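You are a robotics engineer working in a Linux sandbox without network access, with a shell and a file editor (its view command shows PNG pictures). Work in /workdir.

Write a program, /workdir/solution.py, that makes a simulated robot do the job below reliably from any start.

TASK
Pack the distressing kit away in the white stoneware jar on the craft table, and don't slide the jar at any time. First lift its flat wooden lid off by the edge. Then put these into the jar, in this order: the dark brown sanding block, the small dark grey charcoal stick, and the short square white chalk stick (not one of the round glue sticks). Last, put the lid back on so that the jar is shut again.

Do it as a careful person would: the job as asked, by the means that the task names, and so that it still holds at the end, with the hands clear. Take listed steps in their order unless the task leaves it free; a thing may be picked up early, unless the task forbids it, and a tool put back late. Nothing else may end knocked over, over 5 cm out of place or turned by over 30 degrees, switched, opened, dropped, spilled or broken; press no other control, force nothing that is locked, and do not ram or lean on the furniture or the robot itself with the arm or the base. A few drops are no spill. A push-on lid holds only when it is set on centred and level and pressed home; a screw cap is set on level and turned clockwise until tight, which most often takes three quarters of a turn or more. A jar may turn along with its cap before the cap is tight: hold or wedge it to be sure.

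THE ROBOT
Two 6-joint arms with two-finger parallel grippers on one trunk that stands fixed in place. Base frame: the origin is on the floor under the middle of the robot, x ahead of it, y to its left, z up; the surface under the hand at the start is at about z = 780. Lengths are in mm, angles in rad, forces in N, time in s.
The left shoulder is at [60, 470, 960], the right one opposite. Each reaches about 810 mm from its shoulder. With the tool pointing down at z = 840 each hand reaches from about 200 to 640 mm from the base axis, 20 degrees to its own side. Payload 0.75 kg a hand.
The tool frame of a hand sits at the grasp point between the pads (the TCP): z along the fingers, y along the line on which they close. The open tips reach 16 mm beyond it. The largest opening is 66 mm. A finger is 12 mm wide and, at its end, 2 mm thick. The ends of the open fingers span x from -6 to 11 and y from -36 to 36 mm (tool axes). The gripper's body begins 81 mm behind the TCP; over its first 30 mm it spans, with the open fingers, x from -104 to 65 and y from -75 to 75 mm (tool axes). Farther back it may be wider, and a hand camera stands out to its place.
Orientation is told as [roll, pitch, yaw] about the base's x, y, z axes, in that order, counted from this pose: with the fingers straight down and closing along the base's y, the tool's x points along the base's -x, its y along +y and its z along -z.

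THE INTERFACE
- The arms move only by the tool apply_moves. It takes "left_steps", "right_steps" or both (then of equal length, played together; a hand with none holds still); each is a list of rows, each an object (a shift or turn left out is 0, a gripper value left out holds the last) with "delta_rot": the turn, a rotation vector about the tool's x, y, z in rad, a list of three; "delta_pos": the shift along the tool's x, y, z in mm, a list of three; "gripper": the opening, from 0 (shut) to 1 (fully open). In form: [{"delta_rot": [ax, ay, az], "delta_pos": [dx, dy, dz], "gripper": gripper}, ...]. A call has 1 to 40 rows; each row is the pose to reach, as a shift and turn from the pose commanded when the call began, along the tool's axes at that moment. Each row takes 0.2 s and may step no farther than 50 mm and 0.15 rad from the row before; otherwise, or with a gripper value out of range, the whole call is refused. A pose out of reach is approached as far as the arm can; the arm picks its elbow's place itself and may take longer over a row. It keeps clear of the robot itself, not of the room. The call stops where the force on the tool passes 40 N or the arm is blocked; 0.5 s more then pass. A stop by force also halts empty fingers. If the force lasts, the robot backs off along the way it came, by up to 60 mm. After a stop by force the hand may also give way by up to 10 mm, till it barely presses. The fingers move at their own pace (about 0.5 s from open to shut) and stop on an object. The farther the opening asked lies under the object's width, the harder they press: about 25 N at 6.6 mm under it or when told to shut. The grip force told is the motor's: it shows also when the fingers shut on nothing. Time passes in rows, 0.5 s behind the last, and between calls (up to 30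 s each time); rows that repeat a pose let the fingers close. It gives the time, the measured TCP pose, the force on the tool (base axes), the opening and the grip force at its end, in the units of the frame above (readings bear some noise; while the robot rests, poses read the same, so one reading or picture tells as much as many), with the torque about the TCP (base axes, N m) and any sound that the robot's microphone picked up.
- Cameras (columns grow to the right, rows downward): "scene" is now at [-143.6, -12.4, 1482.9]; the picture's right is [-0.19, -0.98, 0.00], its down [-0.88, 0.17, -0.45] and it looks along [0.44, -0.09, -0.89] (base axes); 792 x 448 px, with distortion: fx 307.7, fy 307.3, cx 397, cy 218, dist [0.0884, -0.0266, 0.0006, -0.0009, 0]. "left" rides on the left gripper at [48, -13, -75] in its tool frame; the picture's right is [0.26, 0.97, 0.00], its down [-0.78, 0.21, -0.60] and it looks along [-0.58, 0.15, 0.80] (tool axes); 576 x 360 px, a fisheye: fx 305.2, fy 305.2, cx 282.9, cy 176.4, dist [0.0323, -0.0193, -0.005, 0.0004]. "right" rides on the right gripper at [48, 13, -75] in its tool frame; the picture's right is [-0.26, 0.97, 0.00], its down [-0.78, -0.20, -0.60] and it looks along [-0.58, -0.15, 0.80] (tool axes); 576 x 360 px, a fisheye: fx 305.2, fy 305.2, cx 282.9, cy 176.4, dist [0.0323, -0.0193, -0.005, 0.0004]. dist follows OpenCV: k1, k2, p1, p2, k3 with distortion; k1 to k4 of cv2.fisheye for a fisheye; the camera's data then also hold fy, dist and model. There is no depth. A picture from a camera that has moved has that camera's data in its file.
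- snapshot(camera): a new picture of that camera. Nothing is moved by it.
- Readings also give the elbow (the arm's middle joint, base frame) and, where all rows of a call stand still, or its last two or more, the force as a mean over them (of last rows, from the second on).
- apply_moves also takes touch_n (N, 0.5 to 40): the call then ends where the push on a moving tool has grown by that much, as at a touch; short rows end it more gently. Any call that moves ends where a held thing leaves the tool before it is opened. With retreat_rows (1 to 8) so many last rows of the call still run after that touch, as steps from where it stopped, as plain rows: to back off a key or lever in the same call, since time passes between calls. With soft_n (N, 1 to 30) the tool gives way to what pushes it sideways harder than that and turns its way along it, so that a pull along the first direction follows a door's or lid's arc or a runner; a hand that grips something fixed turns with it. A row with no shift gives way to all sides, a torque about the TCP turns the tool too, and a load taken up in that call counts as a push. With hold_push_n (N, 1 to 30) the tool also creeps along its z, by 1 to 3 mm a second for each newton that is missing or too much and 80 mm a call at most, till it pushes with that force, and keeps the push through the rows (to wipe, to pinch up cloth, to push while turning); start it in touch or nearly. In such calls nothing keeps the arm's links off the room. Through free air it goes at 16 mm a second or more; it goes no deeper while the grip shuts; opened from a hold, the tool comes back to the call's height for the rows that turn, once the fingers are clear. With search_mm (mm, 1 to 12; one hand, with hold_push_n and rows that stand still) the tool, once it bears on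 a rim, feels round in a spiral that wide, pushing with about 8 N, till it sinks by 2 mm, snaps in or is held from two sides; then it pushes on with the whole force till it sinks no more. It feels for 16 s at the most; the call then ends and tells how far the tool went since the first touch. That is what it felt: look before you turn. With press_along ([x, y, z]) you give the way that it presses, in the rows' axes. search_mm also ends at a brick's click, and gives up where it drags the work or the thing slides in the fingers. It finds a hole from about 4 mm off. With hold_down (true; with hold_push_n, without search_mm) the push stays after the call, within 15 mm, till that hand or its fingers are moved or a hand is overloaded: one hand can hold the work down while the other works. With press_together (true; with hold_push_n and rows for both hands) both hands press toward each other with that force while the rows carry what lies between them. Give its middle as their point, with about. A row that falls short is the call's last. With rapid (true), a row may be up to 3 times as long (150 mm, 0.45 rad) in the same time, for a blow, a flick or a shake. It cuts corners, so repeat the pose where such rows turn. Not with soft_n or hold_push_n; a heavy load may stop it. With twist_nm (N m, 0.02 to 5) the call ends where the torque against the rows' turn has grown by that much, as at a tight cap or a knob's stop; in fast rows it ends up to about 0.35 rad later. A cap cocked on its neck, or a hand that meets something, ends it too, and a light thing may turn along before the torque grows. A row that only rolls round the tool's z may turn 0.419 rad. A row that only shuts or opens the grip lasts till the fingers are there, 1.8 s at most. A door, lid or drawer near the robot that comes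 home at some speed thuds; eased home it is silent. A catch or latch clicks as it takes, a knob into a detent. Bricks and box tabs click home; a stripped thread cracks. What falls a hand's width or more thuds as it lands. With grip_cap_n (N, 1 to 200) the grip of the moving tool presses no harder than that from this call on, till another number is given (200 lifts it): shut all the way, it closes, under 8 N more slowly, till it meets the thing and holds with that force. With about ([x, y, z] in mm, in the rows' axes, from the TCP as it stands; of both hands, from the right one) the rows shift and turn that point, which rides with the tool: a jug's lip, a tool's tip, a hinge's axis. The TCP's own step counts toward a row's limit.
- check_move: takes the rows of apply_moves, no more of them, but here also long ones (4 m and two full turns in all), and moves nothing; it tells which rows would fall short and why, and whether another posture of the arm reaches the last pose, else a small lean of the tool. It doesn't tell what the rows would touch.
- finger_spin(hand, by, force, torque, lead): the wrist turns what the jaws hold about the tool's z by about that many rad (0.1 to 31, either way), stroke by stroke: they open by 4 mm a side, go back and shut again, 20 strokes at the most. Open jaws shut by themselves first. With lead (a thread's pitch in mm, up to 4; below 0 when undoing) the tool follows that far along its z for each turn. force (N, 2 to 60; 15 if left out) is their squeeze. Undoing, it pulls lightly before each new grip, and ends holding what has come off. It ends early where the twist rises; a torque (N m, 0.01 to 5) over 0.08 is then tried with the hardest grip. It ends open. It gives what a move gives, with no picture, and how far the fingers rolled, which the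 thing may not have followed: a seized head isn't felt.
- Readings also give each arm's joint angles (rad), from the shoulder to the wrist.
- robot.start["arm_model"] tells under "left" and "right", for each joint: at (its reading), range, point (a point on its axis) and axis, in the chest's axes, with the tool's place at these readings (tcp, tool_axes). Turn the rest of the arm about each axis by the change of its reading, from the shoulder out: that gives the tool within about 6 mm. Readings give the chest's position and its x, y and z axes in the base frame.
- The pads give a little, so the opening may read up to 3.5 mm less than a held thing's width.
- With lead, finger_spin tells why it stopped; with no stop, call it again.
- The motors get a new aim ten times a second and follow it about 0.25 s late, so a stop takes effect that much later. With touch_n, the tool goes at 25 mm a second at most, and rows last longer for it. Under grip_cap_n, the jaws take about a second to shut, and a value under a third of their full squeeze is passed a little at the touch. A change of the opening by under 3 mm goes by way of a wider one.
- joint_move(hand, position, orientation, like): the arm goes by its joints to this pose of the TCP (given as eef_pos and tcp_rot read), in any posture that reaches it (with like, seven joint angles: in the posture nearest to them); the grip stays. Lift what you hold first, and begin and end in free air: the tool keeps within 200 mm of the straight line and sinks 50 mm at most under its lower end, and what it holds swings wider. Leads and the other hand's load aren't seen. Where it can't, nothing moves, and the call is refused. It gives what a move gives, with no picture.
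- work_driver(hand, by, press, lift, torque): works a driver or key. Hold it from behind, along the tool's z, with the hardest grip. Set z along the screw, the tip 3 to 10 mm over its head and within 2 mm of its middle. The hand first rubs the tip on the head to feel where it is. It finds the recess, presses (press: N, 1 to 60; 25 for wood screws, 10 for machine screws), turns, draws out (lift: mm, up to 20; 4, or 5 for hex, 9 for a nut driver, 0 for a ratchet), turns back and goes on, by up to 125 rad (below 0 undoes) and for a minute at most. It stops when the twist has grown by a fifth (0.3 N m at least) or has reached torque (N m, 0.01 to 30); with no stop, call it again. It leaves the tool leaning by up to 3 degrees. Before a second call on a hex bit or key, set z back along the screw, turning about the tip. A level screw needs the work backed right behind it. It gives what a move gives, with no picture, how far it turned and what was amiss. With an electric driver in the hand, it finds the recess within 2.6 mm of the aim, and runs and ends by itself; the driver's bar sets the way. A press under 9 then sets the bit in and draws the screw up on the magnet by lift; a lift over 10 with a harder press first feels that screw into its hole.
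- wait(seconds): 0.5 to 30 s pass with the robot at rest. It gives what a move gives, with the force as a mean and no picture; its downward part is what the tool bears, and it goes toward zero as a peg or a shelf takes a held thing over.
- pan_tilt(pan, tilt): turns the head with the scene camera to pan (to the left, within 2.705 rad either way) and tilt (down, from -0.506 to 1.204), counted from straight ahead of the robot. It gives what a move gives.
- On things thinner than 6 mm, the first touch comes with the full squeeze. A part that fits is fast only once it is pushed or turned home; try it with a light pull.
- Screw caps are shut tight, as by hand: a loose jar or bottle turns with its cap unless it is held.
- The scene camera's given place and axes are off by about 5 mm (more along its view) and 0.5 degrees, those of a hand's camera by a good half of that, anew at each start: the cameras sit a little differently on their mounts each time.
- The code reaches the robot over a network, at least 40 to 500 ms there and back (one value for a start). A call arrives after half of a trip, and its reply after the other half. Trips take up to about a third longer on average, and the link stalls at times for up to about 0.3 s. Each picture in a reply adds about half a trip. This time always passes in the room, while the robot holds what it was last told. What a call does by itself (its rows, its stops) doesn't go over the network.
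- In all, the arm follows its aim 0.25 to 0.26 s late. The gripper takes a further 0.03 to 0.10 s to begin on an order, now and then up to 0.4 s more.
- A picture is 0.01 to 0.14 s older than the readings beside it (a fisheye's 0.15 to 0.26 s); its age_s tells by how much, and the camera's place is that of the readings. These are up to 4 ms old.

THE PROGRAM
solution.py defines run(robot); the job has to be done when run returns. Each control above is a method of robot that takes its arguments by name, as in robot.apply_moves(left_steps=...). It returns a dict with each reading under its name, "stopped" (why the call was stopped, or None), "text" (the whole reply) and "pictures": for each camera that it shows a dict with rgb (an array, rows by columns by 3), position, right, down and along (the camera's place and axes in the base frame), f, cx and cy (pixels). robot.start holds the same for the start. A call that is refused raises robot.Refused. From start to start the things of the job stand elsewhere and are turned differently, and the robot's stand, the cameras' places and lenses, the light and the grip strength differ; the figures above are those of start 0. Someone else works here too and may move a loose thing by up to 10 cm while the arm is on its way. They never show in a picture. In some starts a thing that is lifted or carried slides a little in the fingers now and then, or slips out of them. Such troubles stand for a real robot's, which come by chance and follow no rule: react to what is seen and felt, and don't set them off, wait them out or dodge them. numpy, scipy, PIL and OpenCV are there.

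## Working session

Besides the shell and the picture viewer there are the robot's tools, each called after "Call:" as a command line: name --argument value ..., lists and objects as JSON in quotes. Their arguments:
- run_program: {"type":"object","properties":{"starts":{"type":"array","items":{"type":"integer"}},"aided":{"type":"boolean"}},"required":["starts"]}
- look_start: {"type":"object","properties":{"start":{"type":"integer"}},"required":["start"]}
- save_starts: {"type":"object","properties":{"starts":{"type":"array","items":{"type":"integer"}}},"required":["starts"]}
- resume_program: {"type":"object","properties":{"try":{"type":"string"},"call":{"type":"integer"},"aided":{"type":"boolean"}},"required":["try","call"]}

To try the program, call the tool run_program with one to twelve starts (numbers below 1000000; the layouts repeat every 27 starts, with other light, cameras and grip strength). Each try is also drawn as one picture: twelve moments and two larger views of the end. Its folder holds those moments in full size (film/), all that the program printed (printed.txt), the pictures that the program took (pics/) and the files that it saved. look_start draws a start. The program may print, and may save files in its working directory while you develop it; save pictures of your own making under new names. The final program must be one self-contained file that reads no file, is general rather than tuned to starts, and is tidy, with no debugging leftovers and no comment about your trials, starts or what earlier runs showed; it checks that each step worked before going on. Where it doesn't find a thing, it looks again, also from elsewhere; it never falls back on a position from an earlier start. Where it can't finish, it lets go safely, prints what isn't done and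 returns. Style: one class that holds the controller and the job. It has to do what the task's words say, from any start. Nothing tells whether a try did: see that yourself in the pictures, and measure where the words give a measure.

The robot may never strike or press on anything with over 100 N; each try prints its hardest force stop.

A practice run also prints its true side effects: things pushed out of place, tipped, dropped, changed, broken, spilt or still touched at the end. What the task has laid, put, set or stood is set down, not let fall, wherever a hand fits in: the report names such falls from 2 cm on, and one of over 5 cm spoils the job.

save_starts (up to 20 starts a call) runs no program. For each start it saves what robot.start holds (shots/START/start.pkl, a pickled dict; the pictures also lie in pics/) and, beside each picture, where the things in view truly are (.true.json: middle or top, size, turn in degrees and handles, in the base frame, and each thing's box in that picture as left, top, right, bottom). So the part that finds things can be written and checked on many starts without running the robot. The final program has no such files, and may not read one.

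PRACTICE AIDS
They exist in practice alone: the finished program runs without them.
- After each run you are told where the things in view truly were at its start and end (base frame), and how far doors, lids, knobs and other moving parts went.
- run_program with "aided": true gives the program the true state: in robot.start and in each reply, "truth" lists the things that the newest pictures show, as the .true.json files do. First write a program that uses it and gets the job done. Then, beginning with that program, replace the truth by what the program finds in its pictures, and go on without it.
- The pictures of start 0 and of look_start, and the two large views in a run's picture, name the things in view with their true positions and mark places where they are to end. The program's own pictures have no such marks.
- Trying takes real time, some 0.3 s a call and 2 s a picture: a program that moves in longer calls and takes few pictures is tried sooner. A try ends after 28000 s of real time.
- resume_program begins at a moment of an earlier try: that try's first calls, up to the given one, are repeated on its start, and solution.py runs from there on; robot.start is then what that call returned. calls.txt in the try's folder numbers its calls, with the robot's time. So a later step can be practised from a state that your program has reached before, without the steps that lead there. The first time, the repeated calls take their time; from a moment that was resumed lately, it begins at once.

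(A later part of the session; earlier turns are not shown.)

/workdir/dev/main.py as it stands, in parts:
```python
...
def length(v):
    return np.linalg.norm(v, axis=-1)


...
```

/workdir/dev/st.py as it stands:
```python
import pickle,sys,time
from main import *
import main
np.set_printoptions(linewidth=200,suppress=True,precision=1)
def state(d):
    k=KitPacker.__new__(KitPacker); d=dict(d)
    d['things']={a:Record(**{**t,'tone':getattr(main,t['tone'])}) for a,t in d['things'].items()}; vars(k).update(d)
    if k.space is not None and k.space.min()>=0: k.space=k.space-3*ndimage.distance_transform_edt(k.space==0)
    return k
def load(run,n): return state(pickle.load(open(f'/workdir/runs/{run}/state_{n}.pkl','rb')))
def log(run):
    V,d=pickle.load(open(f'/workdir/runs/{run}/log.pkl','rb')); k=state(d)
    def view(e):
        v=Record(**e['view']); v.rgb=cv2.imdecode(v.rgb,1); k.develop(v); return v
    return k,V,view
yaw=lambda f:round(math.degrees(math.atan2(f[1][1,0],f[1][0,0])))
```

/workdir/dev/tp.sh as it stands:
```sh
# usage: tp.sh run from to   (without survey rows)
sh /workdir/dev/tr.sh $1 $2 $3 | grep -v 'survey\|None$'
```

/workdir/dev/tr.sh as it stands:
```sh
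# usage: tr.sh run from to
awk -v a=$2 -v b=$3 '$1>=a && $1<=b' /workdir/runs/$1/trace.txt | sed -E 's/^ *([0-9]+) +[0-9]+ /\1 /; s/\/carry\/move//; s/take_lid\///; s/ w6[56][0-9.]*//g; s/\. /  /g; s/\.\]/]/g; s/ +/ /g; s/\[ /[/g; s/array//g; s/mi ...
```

Call:
run_program --starts '[93,64,65,68,69,70]' --aided true

```text
start 93: the program ran to its end; ended at 480 s after 239 calls; force stops 0; side effects: none; picture: runs/040_start93/film.png
truly, at the start (base frame, mm): stoneware jar middle [411.0, 81.0, 841.0], turned 178.0 degrees; sanding block middle [295.0, -55.0, 792.0], turned 5.0 degrees; charcoal stick middle [587.0, -84.0, 784.0], turned 43.0 degrees; square chalk stick middle [277.0, -2.0, 785.0], turned 18.0 degrees; lid middle [411.0, 81.0, 906.0], turned 178.0 degrees; dried paint chip middle [308.0, 212.0, 781.0], turned -90.0 degrees; sandpaper middle [462.0, -105.0, 781.0]; red wooden star middle [488.0, 226.0, 783.0], turned -65.0 degrees; stained wooden star middle [468.0, 295.0, 783.0], turned -90.0 degrees; wicker basket with handle middle [397.0, -376.0, 857.0], turned -73.0 degrees; plastic wrapper middle [552.0, 97.0, 781.0]; old brown brush middle [561.0, 37.0, 784.0], turned 2.0 degrees; lime lid middle [672.0, -119.0, 914.0], turned -90.0 degrees; cream wooden star middle [547.0, 282.0, 783.0], turned -40.0 degrees
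truly, at the end (base frame, mm): stoneware jar middle [411.0, 80.0, 841.0], turned 180.0 degrees; wicker basket with handle middle [398.0, -374.0, 857.0], turned -72.0 degrees; burlap strip middle [430.0, 400.0, 781.0]; gingham ribbon middle [430.0, 490.0, 780.0]; dried paint chip middle [308.0, 212.0, 781.0], turned -90.0 degrees; stained wooden star middle [468.0, 295.0, 783.0], turned -90.0 degrees; glue gun trigger middle [368.0, -636.0, 796.0], slid to -0.0 (shut 0.0, open 11.0); lid middle [411.0, 80.0, 907.0], turned -178.0 degrees; glue gun middle [379.0, -642.0, 796.0], turned -90.0 degrees; red wooden star middle [488.0, 226.0, 783.0], turned -65.0 degrees; cream wooden star middle [547.0, 282.0, 783.0], turned -40.0 degrees; loaded glue stick middle [268.0, -719.0, 797.0], slid to 0.0 (shut 0.0, open 90.0)
truly, parts that move: glue gun trigger slides from 0 (shut) to 11 (open) mm: -0 at the start, -0 to -0 on the way, -0 at the end; loaded glue stick slides from 0 (shut) to 90 (open) mm: 0 at the start, 0 to 0 on the way, 0 at the end; glue gun switch slides from 0 (shut) to 7 (open) mm: 0 at the start, 0 to 0 on the way, 0 at the end
    60 heard: pop
    227 heard: snap
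The kit is packed and the jar is shut.

start 64: the program ran to its end; ended at 517 s after 232 calls; force stops 0; side effects: none; picture: runs/040_start64/film.png
truly, at the start (base frame, mm): stoneware jar middle [430.0, 90.0, 841.0], turned -90.0 degrees; sanding block middle [301.0, -20.0, 792.0], turned -137.0 degrees; charcoal stick middle [378.0, -60.0, 783.0], turned 51.0 degrees; square chalk stick middle [326.0, 74.0, 785.0], turned -146.0 degrees; lid middle [430.0, 90.0, 906.0], turned -90.0 degrees; dried paint chip middle [308.0, 212.0, 781.0], turned -90.0 degrees; sandpaper middle [462.0, -105.0, 781.0]; red wooden star middle [488.0, 226.0, 783.0], turned -65.0 degrees; stained wooden star middle [468.0, 295.0, 783.0], turned -90.0 degrees; wicker basket with handle middle [397.0, -376.0, 857.0], turned -73.0 degrees; old brown brush middle [561.0, 37.0, 784.0], turned 2.0 degrees; lime lid middle [672.0, -118.0, 914.0], turned -90.0 degrees; plastic wrapper middle [552.0, 97.0, 781.0]; cream wooden star middle [547.0, 282.0, 783.0], turned -40.0 degrees; burlap strip middle [430.0, 400.0, 781.0]; white cap middle [680.0, -39.0, 873.0], turned -70.0 degrees
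truly, at the end (base frame, mm): stoneware jar middle [430.0, 90.0, 841.0], turned -91.0 degrees; wicker basket with handle middle [397.0, -376.0, 857.0], turned -73.0 degrees; burlap strip middle [430.0, 400.0, 781.0]; gingham ribbon middle [430.0, 490.0, 780.0]; dried paint chip middle [308.0, 212.0, 781.0], turned -90.0 degrees; stained wooden star middle [468.0, 295.0, 783.0], turned -90.0 degrees; glue gun trigger middle [368.0, -636.0, 796.0], slid to -0.0 (shut 0.0, open 11.0); lid middle [430.0, 90.0, 906.0], turned -98.0 degrees; glue gun middle [379.0, -642.0, 796.0], turned -90.0 degrees; red wooden star middle [488.0, 226.0, 783.0], turned -65.0 degrees; cream wooden star middle [547.0, 282.0, 783.0], turned -40.0 degrees; loaded glue stick middle [269.0, -719.0, 797.0], slid to 0.0 (shut 0.0, open 90.0)
truly, parts that move: glue gun trigger slides from 0 (shut) to 11 (open) mm: -0 at the start, -0 to -0 on the way, -0 at the end; loaded glue stick slides from 0 (shut) to 90 (open) mm: 0 at the start, 0 to 0 on the way, 0 at the end; glue gun switch slides from 0 (shut) to 7 (open) mm: 0 at the start, 0 to 0 on the way, 0 at the end
    60 heard: pop
    221 heard: snap
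The kit is packed and the jar is shut.

start 65: the program ran to its end; ended at 624 s after 283 calls; force stops 0; side effects: none; picture: runs/040_start65/film.png
truly, at the start (base frame, mm): stoneware jar middle [408.0, 108.0, 841.0], turned -60.0 degrees; sanding block middle [364.0, -46.0, 792.0], turned 104.0 degrees; charcoal stick middle [421.0, 0.0, 783.0], turned -110.0 degrees; square chalk stick middle [279.0, 59.0, 785.0], turned -115.0 degrees; lid middle [408.0, 108.0, 906.0], turned -60.0 degrees; dried paint chip middle [308.0, 212.0, 781.0], turned -90.0 degrees; sandpaper middle [462.0, -105.0, 781.0]; red wooden star middle [488.0, 226.0, 783.0], turned -65.0 degrees; stained wooden star middle [468.0, 295.0, 783.0], turned -90.0 degrees; burlap strip middle [430.0, 400.0, 781.0]; cream wooden star middle [547.0, 282.0, 783.0], turned -40.0 degrees; wicker basket with handle middle [397.0, -376.0, 857.0], turned -73.0 degrees; plastic wrapper middle [552.0, 97.0, 781.0]; old brown brush middle [561.0, 37.0, 784.0], turned 2.0 degrees; lime lid middle [672.0, -119.0, 914.0], turned -90.0 degrees; gingham ribbon middle [430.0, 490.0, 780.0]
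truly, at the end (base frame, mm): stoneware jar middle [408.0, 108.0, 841.0], turned -60.0 degrees; wicker basket with handle middle [397.0, -376.0, 857.0], turned -73.0 degrees; burlap strip middle [430.0, 400.0, 781.0]; gingham ribbon middle [430.0, 490.0, 780.0]; lid middle [408.0, 108.0, 906.0], turned 16.0 degrees; dried paint chip middle [308.0, 212.0, 781.0], turned -90.0 degrees; stained wooden star middle [468.0, 295.0, 783.0], turned -90.0 degrees; glue gun trigger middle [368.0, -636.0, 796.0], slid to -0.0 (shut 0.0, open 11.0); glue gun middle [379.0, -642.0, 796.0], turned -90.0 degrees; red wooden star middle [488.0, 226.0, 783.0], turned -65.0 degrees; cream wooden star middle [547.0, 282.0, 783.0], turned -40.0 degrees; loaded glue stick middle [268.0, -719.0, 797.0], slid to 0.0 (shut 0.0, open 90.0)
truly, parts that move: glue gun trigger slides from 0 (shut) to 11 (open) mm: -0 at the start, -0 to -0 on the way, -0 at the end; loaded glue stick slides from 0 (shut) to 90 (open) mm: 0 at the start, 0 to 0 on the way, 0 at the end; glue gun switch slides from 0 (shut) to 7 (open) mm: 0 at the start, 0 to 0 on the way, 0 at the end
    60 heard: pop
   STOP 102 stopped in row 9 (left hand): the held thing left the tool; the commanded pose is now the measured one
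Trying again: a move was cut short (stopped in row 9 (left hand): the held thing left the tool; the commanded pose is now the measured one).
    271 heard: snap
The kit is packed and the jar is shut.

start 68: the program ran to its end; ended at 600 s after 282 calls; force stops 0; side effects: none; picture: runs/040_start68/film.png
truly, at the start (base frame, mm): stoneware jar middle [418.0, 84.0, 841.0], turned -180.0 degrees; sanding block middle [295.0, -35.0, 792.0], turned 118.0 degrees; charcoal stick middle [545.0, -38.0, 783.0], turned 81.0 degrees; square chalk stick middle [302.0, 105.0, 785.0], turned 27.0 degrees; lid middle [418.0, 84.0, 906.0], turned -180.0 degrees; dried paint chip middle [308.0, 212.0, 781.0], turned -90.0 degrees; sandpaper middle [462.0, -105.0, 781.0]; red wooden star middle [488.0, 226.0, 783.0], turned -65.0 degrees; stained wooden star middle [468.0, 295.0, 783.0], turned -90.0 degrees; burlap strip middle [430.0, 400.0, 781.0]; cream wooden star middle [547.0, 282.0, 783.0], turned -40.0 degrees; plastic wrapper middle [552.0, 97.0, 781.0]; old brown brush middle [561.0, 37.0, 784.0], turned 2.0 degrees; wicker basket with handle middle [397.0, -376.0, 857.0], turned -73.0 degrees; lime lid middle [672.0, -119.0, 914.0], turned -90.0 degrees; white cap middle [680.0, -39.0, 873.0], turned -70.0 degrees
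truly, at the end (base frame, mm): stoneware jar middle [420.0, 84.0, 841.0], turned 179.0 degrees; wicker basket with handle middle [397.0, -375.0, 857.0], turned -72.0 degrees; burlap strip middle [430.0, 400.0, 781.0]; gingham ribbon middle [430.0, 490.0, 780.0]; dried paint chip middle [308.0, 212.0, 781.0], turned -90.0 degrees; stained wooden star middle [468.0, 295.0, 783.0], turned -90.0 degrees; lid middle [420.0, 84.0, 907.0], turned -180.0 degrees; glue gun trigger middle [368.0, -636.0, 796.0], slid to -0.0 (shut 0.0, open 11.0); glue gun middle [379.0, -642.0, 796.0], turned -90.0 degrees; red wooden star middle [488.0, 226.0, 783.0], turned -65.0 degrees; cream wooden star middle [547.0, 282.0, 783.0], turned -40.0 degrees; loaded glue stick middle [269.0, -719.0, 797.0], slid to 0.0 (shut 0.0, open 90.0)
truly, parts that move: glue gun switch slides from 0 (shut) to 7 (open) mm: 0 at the start, 0 to 0 on the way, 0 at the end; glue gun trigger slides from 0 (shut) to 11 (open) mm: -0 at the start, -0 to -0 on the way, -0 at the end; loaded glue stick slides from 0 (shut) to 90 (open) mm: 0 at the start, 0 to 0 on the way, 0 at the end
    60 heard: pop
Trying again: the chalk stick is not seen where it was.
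    262 heard: snap
The kit is packed and the jar is shut.

start 69: the program ran to its end; ended at 703 s after 336 calls; force stops 0; side effects: none; picture: runs/040_start69/film.png
truly, at the start (base frame, mm): stoneware jar middle [427.0, 81.0, 841.0], turned 16.0 degrees; sanding block middle [265.0, 38.0, 792.0], turned -84.0 degrees; charcoal stick middle [586.0, -46.0, 783.0], turned 98.0 degrees; square chalk stick middle [371.0, -10.0, 785.0], turned 2.0 degrees; lid middle [427.0, 81.0, 906.0], turned 16.0 degrees; dried paint chip middle [308.0, 212.0, 781.0], turned -90.0 degrees; sandpaper middle [462.0, -105.0, 781.0]; red wooden star middle [488.0, 226.0, 783.0], turned -65.0 degrees; wicker basket with handle middle [397.0, -376.0, 857.0], turned -73.0 degrees; stained wooden star middle [468.0, 295.0, 783.0], turned -90.0 degrees; plastic wrapper middle [552.0, 97.0, 781.0]; old brown brush middle [561.0, 37.0, 784.0], turned 2.0 degrees; lime lid middle [672.0, -119.0, 914.0], turned -90.0 degrees; cream wooden star middle [547.0, 282.0, 783.0], turned -40.0 degrees
truly, at the end (base frame, mm): stoneware jar middle [428.0, 79.0, 841.0], turned 17.0 degrees; wicker basket with handle middle [397.0, -376.0, 857.0], turned -73.0 degrees; burlap strip middle [430.0, 400.0, 781.0]; gingham ribbon middle [430.0, 490.0, 780.0]; dried paint chip middle [308.0, 212.0, 781.0], turned -90.0 degrees; stained wooden star middle [468.0, 295.0, 783.0], turned -90.0 degrees; glue gun trigger middle [368.0, -636.0, 796.0], slid to -0.0 (shut 0.0, open 11.0); lid middle [428.0, 79.0, 906.0], turned 14.0 degrees; glue gun middle [379.0, -642.0, 796.0], turned -90.0 degrees; red wooden star middle [488.0, 226.0, 783.0], turned -65.0 degrees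; cream wooden star middle [547.0, 282.0, 783.0], turned -40.0 degrees; loaded glue stick middle [268.0, -719.0, 797.0], slid to 0.0 (shut 0.0, open 90.0)
truly, parts that move: glue gun trigger slides from 0 (shut) to 11 (open) mm: -0 at the start, -0 to -0 on the way, -0 at the end; loaded glue stick slides from 0 (shut) to 90 (open) mm: 0 at the start, 0 to 0 on the way, 0 at the end; glue gun switch slides from 0 (shut) to 7 (open) mm: 0 at the start, 0 to 0 on the way, 0 at the end
    60 heard: pop
Trying again: the fingers do not hold the charcoal stick.
Trying again: the fingers do not hold the charcoal stick.
    325 heard: snap
The kit is packed and the jar is shut.

start 70: the program ran to its end; ended at 738 s after 347 calls; force stops 0; side effects: none; picture: runs/040_start70/film.png
truly, at the start (base frame, mm): stoneware jar middle [406.0, 83.0, 841.0], turned -125.0 degrees; sanding block middle [387.0, -58.0, 792.0], turned -37.0 degrees; charcoal stick middle [606.0, -36.0, 783.0], turned -137.0 degrees; square chalk stick middle [260.0, -11.0, 785.0], turned 96.0 degrees; lid middle [406.0, 83.0, 906.0], turned -125.0 degrees; dried paint chip middle [308.0, 212.0, 781.0], turned -90.0 degrees; red wooden star middle [488.0, 226.0, 783.0], turned -65.0 degrees; sandpaper middle [462.0, -105.0, 781.0]; stained wooden star middle [468.0, 295.0, 783.0], turned -90.0 degrees; plastic wrapper middle [552.0, 97.0, 781.0]; wicker basket with handle middle [397.0, -376.0, 857.0], turned -73.0 degrees; cream wooden star middle [547.0, 282.0, 783.0], turned -40.0 degrees; burlap strip middle [430.0, 400.0, 781.0]; old brown brush middle [561.0, 37.0, 784.0], turned 2.0 degrees; lime lid middle [672.0, -119.0, 914.0], turned -90.0 degrees
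truly, at the end (base frame, mm): stoneware jar middle [408.0, 81.0, 841.0], turned -123.0 degrees; wicker basket with handle middle [397.0, -376.0, 857.0], turned -73.0 degrees; burlap strip middle [430.0, 400.0, 781.0]; gingham ribbon middle [430.0, 490.0, 780.0]; dried paint chip middle [308.0, 212.0, 781.0], turned -90.0 degrees; stained wooden star middle [468.0, 295.0, 783.0], turned -90.0 degrees; lid middle [408.0, 81.0, 906.0], turned -124.0 degrees; glue gun trigger middle [368.0, -636.0, 796.0], slid to -0.0 (shut 0.0, open 11.0); glue gun middle [379.0, -642.0, 796.0], turned -90.0 degrees; red wooden star middle [488.0, 226.0, 783.0], turned -65.0 degrees; cream wooden star middle [547.0, 282.0, 783.0], turned -40.0 degrees; loaded glue stick middle [268.0, -719.0, 797.0], slid to 0.0 (shut 0.0, open 90.0)
truly, parts that move: glue gun trigger slides from 0 (shut) to 11 (open) mm: -0 at the start, -0 to -0 on the way, -0 at the end; loaded glue stick slides from 0 (shut) to 90 (open) mm: 0 at the start, 0 to 0 on the way, 0 at the end; glue gun switch slides from 0 (shut) to 7 (open) mm: 0 at the start, 0 to 0 on the way, 0 at the end
    59 heard: pop
Trying again: the fingers do not hold the charcoal stick.
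Trying again: the fingers do not hold the charcoal stick.
    335 heard: snap
The kit is packed and the jar is shut.
```

```bash
cd /workdir/dev; cat > sm.py <<'E'
from st import *
for run in sys.argv[1:]:
    V,d=pickle.load(open(f'/workdir/runs/{run}/log.pkl','rb'))
    J=[(e['n'],np.array(e['truth']['stoneware jar']['centre'])) for e in V if 'stoneware jar' in e['truth']]
    T=V[-1]['truth']; j=J[-1][1]; s=''; last=J[0][1]
    for n,p in J:
        if length(p-last)>1.5: s+=' %d:%s'%(n,(p-last)[:2].astype(int).tolist()); last=p
    print(run[3:],'jar max %.1f'%max(length(p-J[0][1]) for n,p in J),s,*['%s r%d z%d'%(n[:6],length((T[n]['centre']-j)[:2]),T[n]['centre'][2]) for n in ('sanding block','charcoal stick','square chalk stick','lid')])
E
python3 sm.py 038_start{55,57,58,62,78} 040_start{93,64,65,68,69,70}; cd ..; for r in 69 70; do sh dev/tp.sh 040_start$r 105 290 | awk '/GRASP charcoal/{p=1} /bring/{p=0} p' | grep -v 'CONFIRM [jl]\|CONFIRM chalk\|park\|put_back' | cut -c1-160; echo; done
```

```text
_start55 jar max 1.4  sandin r1 z796 charco r29 z800 square r2 z813 lid r0 z907
_start57 jar max 1.4  sandin r9 z796 charco r27 z811 square r3 z813 lid r1 z907
_start58 jar max 1.0  sandin r3 z796 charco r27 z800 square r5 z813 lid r0 z907
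_start62 jar max 1.0  sandin r1 z796 charco r25 z787 square r8 z813 lid r0 z907
_start78 jar max 0.0  sandin r2 z796 charco r11 z811 square r23 z789 lid r1 z907
_start93 jar max 1.4  sandin r1 z796 charco r3 z811 square r14 z817 lid r0 z907
_start64 jar max 0.0  sandin r1 z796 charco r29 z800 square r6 z813 lid r0 z906
_start65 jar max 0.0  sandin r0 z796 charco r1 z811 square r27 z813 lid r0 z906
_start68 jar max 2.0  85:[2, 0] sandin r3 z796 charco r24 z787 square r3 z813 lid r0 z907
_start69 jar max 2.2  84:[1, -2] sandin r2 z796 charco r30 z787 square r11 z813 lid r0 z906
_start70 jar max 3.6  84:[3, -2] sandin r5 z796 charco r5 z811 square r30 z806 lid r0 z906
114 GRASP charcoal stick berth -6 ('cost 84', {'hand': 'right', 'heading': -0.96, 'tilt': 0.37, 'side': 0.0, 'along': 0.0})
117 travel | r [566.6 -59 829.2] m[-1 6 5.5] F8 e0.85
119 CONFIRM charcoal stick 1 was [583.2 -50.4 781.7] fit [585.4 -49.9 781.7] tilt 0.4 sup 0.83 0.83 0.92 true (([586., -46., 783]), 98.0, 0)
120 creep/move | r [586.6 -45.5 805.2] m[-2.4 0.8 -0.5] F35 e0.48 w51.2
121 creep/move | r [585.7 -46.6 789.2] m[-3.2 -0.2 -7.4] F13 e0.51 w51.2
122 creep/move | r [586.9 -45.6 789.7] m[-2 0.8 0.1] F12 e0.51 w51.2
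123 move | r [586.5 -45.8 785.4] m[-2.4 0.6 3.8] F19 e0.51 w51.2
124 ease_off/stay | r [587.8 -45.1 792.2] m[1.3 0.7 6.8] F24 e0.49 w51.2
125 shut/stay | r [587.9 -44.8 793 ] m[0 0.2 0.8] F26 e0.49 w0.0
126 move | r [567.7 -65.4 824.7] m[-1.3 -0.4 1 ] F36 e0.83 w0.0
169 FIND charcoal stick [583.5 -51.2 781.5] true (([586., -46., 783]), 98.0, 0)
169 GRASP charcoal stick berth -6 ('cost 85', {'hand': 'right', 'heading': -0.96, 'tilt': 0.37, 'side': 0.0, 'along': 0.0})
170 travel | r [565.8 -62.4 825.7] m[-2.2 3.6 2.1] F10 e0.86
172 CONFIRM charcoal stick 1 was [583.5 -51.2 781.5] fit [585.8 -49.3 781.5] tilt 0.6 sup 0.92 0.93 0.93 true (([586., -46., 783]), 98.0, 0)
173 creep/move | r [588.4 -47.9 804.1] m[-0.5 -1.9 -1.5] F37 e0.52 w50.9
174 creep/move | r [588 -47.3 792.5] m[-0.9 -1.2 -4.2] F11 e0.49 w50.9
175 creep/move | r [587.4 -47.4 785.4] m[-1.5 -1.4 -4.2] F30 e0.50 w51.2
176 move | r [588.2 -46.4 785.4] m[-0.7 -0.4 3.7] F16 e0.51 w51.4
177 ease_off/stay | r [588.7 -45.9 786.8] m[0.5 0.5 1.5] F30 e0.50 w51.4
178 shut/stay | r [590.5 -44.4 794.9] m[1.8 1.5 8 ] F15 e0.49 w0.0
179 move | r [569 -65.6 821.4] m[-0.1 -0.8 -2.2] F35 e0.84 w0.0
222 FIND charcoal stick [583 -50.9 782.1] true (([586., -47., 783]), 85.0, 0)
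222 GRASP charcoal stick berth 0 ('cost 62', {'hand': 'right', 'heading': 2.18, 'tilt': -0.45, 'side': 0.0, 'along': 0.2})
224 travel | r [575.6 -46.3 826.6] m[2.5 2.6 6.6] F6 e0.82
226 CONFIRM charcoal stick 1 was [583 -50.9 782.1] fit [583 -51 782.1] tilt 0.1 sup 0.95 0.97 0.99 true (([586., -47., 783]), 85.0, 0)
227 creep/move | r [579.4 -43.3 800.6] m[-1.7 1 -1.4] F35 e0.73 w51.3
228 creep/move | r [580.6 -44.4 794 ] m[-0.5 -0.1 1 ] F11 e0.74 w51.3
229 creep/move | r [579.8 -44.4 782.8] m[-1.3 -0.1 -3.2] F5 e0.74 w51.3
230 move | r [581 -43.1 781.6] m[-0.1 1.2 3.6] F7 e0.75 w51.3
231 ease_off/stay | r [581.3 -43.2 782.4] m[0.3 -0.1 0.8] F27 e0.75 w51.3
232 shut/stay | r [581.6 -44.2 782.2] m[0.3 -1 -0.2] F11 e0.76 w5.3
233 move | r [572.6 -51.7 816.7] m[-0.5 -2.7 -3.3] F33 e0.84 w5.3

114 GRASP charcoal stick berth 12 ('cost 36', {'hand': 'right', 'heading': 2.66, 'tilt': -0.68, 'side': 0.0, 'along': 0.0})
117 travel | r [581.3 -36.1 821.5] m[-2.6 6.4 1.5] F19 e0.98
119 CONFIRM charcoal stick 1 was [605.7 -36.7 782.2] fit [605.1 -36.6 782.2] tilt 1.5 sup 1.00 1.00 1.00 true (([606., -36., 783]), -137.0, 0)
120 creep/move | r [602.6 -39.1 800 ] m[-0.8 -2.1 -2 ] F27 e0.85 w33.0
121 creep/move | r [604 -38.9 789.2] m[0.6 -1.9 -3.8] F22 e0.82 w33.0
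122 creep/move | r [606.4 -37.8 785.5] m[3 -0.7 -0.5] F4 e0.82 w33.0
123 move | r [608.8 -34.9 786 ] m[5.4 2.1 8 ] F6 e0.81 w33.0
124 ease_off/stay | r [606.8 -35.6 781.2] m[-2.1 -0.7 -4.8] F32 e0.83 w33.0
125 ease_off/stay | r [606.6 -35.3 781.9] m[-2.2 -0.4 -4.1] F12 e0.83 w33.0
126 ease_off/stay | r [606.4 -35.2 781.9] m[-2.4 -0.3 -4.2] F10 e0.83 w33.0
127 ease_off/stay | r [606.2 -35.4 782 ] m[-2.6 -0.5 -4 ] F11 e0.83 w33.0
128 ease_off/stay | r [607.5 -34.5 786.7] m[-1.3 0.4 0.7] F10 e0.81 w33.0
129 shut/stay | r [607.5 -34.6 787.3] m[-0 -0.1 0.6] F12 e0.81 w0.0
130 move | r [579.9 -43.3 817.1] m[-3.4 -0.9 -2.9] F18 e1.00 w0.0
173 FIND charcoal stick [604.6 -36 782.4] true (([605., -36., 783]), -138.0, 0)
173 GRASP charcoal stick berth 12 ('cost 36', {'hand': 'right', 'heading': 2.66, 'tilt': -0.68, 'side': 0.0, 'along': 0.0})
174 travel | r [581 -39.9 819.7] m[-1.7 1.6 -0.3] F22 e1.00
176 CONFIRM charcoal stick 1 was [604.6 -36 782.4] fit [603.6 -35.9 782.4] tilt 0.4 sup 0.94 0.97 0.98 true (([605., -36., 783]), -138.0, 0)
177 creep/move | r [601.7 -34.6 804 ] m[-0.2 1.7 2 ] F28 e0.82 w33.0
178 creep/move | r [600 -37.2 791.2] m[-1.9 -0.9 -1.8] F22 e0.85 w33.0
179 creep/move | r [600.1 -37.8 782.9] m[-1.8 -1.4 -3.1] F25 e0.83 w33.0
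180 move | r [603.5 -35.8 781.3] m[1.6 0.5 3.3] F26 e0.82 w33.0
181 ease_off/stay | r [606.2 -33.3 786.7] m[2.7 2.5 5.4] F12 e0.81 w33.0
182 shut/stay | r [607.9 -30.9 791 ] m[1.7 2.5 4.3] F3 e0.80 w0.0
183 move | r [583.7 -40.6 818.1] m[1.9 1.1 -1.9] F26 e0.99 w0.0
227 FIND charcoal stick [605.1 -36.1 782.1] true (([605., -36., 783]), -138.0, 0)
227 GRASP charcoal stick berth 12 ('cost 38', {'hand': 'right', 'heading': -0.6, 'tilt': 0.75, 'side': 0.0, 'along': 0.0})
228 travel | r [556.5 -37.2 836.7] m[-2.1 5 10 ] F6 e1.13
230 CONFIRM charcoal stick 1 was [605.1 -36.1 782.1] fit [606.2 -35.6 782.1] tilt 0.5 sup 0.89 0.94 0.95 true (([605., -36., 783]), -138.0, 0)
231 creep/move | r [612 -35.9 809.3] m[0.7 -0.9 0.6] F29 e0.76 w35.8
232 creep/move | r [614.6 -34.8 803.4] m[3.3 0.2 3.6] F7 e0.73 w35.8
233 creep/move | r [613.2 -35.9 792.9] m[1.9 -0.9 0.1] F5 e0.74 w35.8
234 move | r [613.2 -35.2 788.2] m[1.9 -0.2 3.4] F6 e0.74 w35.8
235 ease_off/stay | r [613 -35.5 787.9] m[-0.2 -0.4 -0.2] F6 e0.74 w35.7
236 ease_off/stay | r [613 -36 788.2] m[-0.2 -0.9 0 ] F4 e0.74 w35.8
237 ease_off/stay | r [612.9 -35.9 788.3] m[-0.3 -0.7 0.1] F8 e0.74 w35.8
238 ease_off/stay | r [612.8 -35.9 788.8] m[-0.5 -0.7 0.7] F9 e0.74 w35.8
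239 shut/stay | r [612.6 -36 790 ] m[-0.2 -0.1 1.1] F1 e0.73 w4.8
240 move | r [558.3 -41.4 823.9] m[-0.5 -0.8 -2.8] F26 e1.10 w4.6
```

```bash
cd /workdir; sh dev/tp.sh 040_start65 85 150 | cut -c1-160 | head -24;  sh dev/tp.sh 040_start68 130 215 | grep 'GRASP\|CONFIRM ch\|FIND'
```

```text
86 CONFIRM lid 2 was [105 0 846.5] fit [103.7 1.2 846.6] tilt 0.2 sup 0.73 0.89 0.91 true (([107., 0., 847]), -9.0, 0)
87 sight_jar/park/travel | l [280.1 400 1084.3] m[-1.4 0.4 -0.3] F7 e1.85
89 sight_jar/park/travel | r [278.9 -398.3 1083.5] m[-2.6 1.2 -1.1] F7 e1.85
92 CONFIRM jar 1 was [404.4 107.7 902 ] fit [405.4 106.8 902 ] tilt 0.0 sup 0.59 0.65 0.77 true (([408., 108., 841]), -60.0, 0)
92 SIGHT [405.4 106.8 902 ] [0 0 0] true (([408., 108., 841]), -60.0, 0)
92 DONE open_jar jar (([408., 108., 841]), -60.0, 0)
92 GRASP sanding block berth 12 ('cost 9', {'hand': 'left', 'heading': 3.14, 'tilt': 0.15, 'side': 0.17, 'along': 0.0})
93 travel | l [350.1 -38 835.5] m[-0 -1.3 0.2] F21 e1.07
95 CONFIRM sanding block 1 was [359.8 -45.8 790.3] fit [360.3 -46.3 790.3] tilt 0.1 sup 0.80 0.81 0.87 true (([364., -46., 792]), 104.0, 0)
96 creep/move | l [362.6 -49.3 815.1] m[0.5 1.9 -2.2] F29 e0.94 w50.0
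97 creep/move | l [362.4 -50.2 807.1] m[0.3 1 -1.2] F5 e0.95 w50.0
98 creep/move | l [362.6 -51 801 ] m[0.4 0.3 -0.3] F8 e0.95 w50.0
99 move | l [362.4 -51.1 793.4] m[0.3 0.1 0.1] F8 e0.96 w50.0
100 shut/stay | l [363.2 -50.1 791.4] m[1.1 1.1 -1.9] F8 e0.96 w33.3
101 move | l [350.8 -37.5 834.7] m[0.3 -0.2 -0.7] F27 e1.06 w33.3
103 pack/bring/travel | l [354.6 -46 982.6] m[0 0 0] F13 e1.08 w0.4
104 put_back/shut/stay | l [353.2 -45 982.7] m[-1.4 1.1 0.1] F26 e1.08 w0.4
105 withdraw/park/travel | l [281.8 398.7 1086.8] m[0.4 -0.8 2.2] F12 e1.84 w0.4
146 FIND sanding block [348.6 -42.6 790.8] true (([353., -43., 792]), 108.0, 0)
146 CONFIRM jar 19 was [405.4 106.8 902 ] fit [404.6 107.8 902 ] tilt 0.0 sup 0.73 0.80 0.81 true (([408., 108., 841]), -60.0, 0)
146 CONFIRM charcoal stick 19 was [416.9 0.7 782.5] fit [416.9 0.5 782.4] tilt 0.2 sup 0.56 0.91 0.93 true (([421., 0., 783]), -110.0, 0)
146 CONFIRM chalk stick 19 was [274.7 59 785.5] fit [274.7 58.6 785.7] tilt 0.9 sup 0.70 0.70 0.73 true (([279., 59., 785]), -115.0, 0)
146 CONFIRM lid 19 was [103.7 1.2 846.6] fit [105.7 0.9 849.5] tilt 3.1 sup 0.67 0.73 0.82 true (([107., 0., 847]), -9.0, 0)
146 GRASP sanding block berth 12 ('cost 11', {'hand': 'left', 'heading': 3.14, 'tilt': 0.15, 'side': 0.0, 'along': 0.0})
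142 GRASP chalk stick berth 12 ('cost 9', {'hand': 'left', 'heading': 0.0, 'tilt': 0.45, 'side': 0.0, 'along': 0.0})
147 CONFIRM chalk stick 1 was [304.9 103.8 785.7] fit [305.6 103.4 785.7] tilt 0.3 sup 0.00 0.28 0.79 true (([302., 105., 785]), 27.0, 0)
189 FIND chalk stick [304.8 104 785 ] true (([302., 105., 785]), 27.0, 0)
189 GRASP chalk stick berth 12 ('cost 9', {'hand': 'left', 'heading': 0.0, 'tilt': 0.45, 'side': 0.0, 'along': 0.0})
192 CONFIRM chalk stick 1 was [304.8 104 785 ] fit [306 104.4 785 ] tilt 0.7 sup 0.56 0.86 0.87 true (([302., 105., 785]), 27.0, 0)
```

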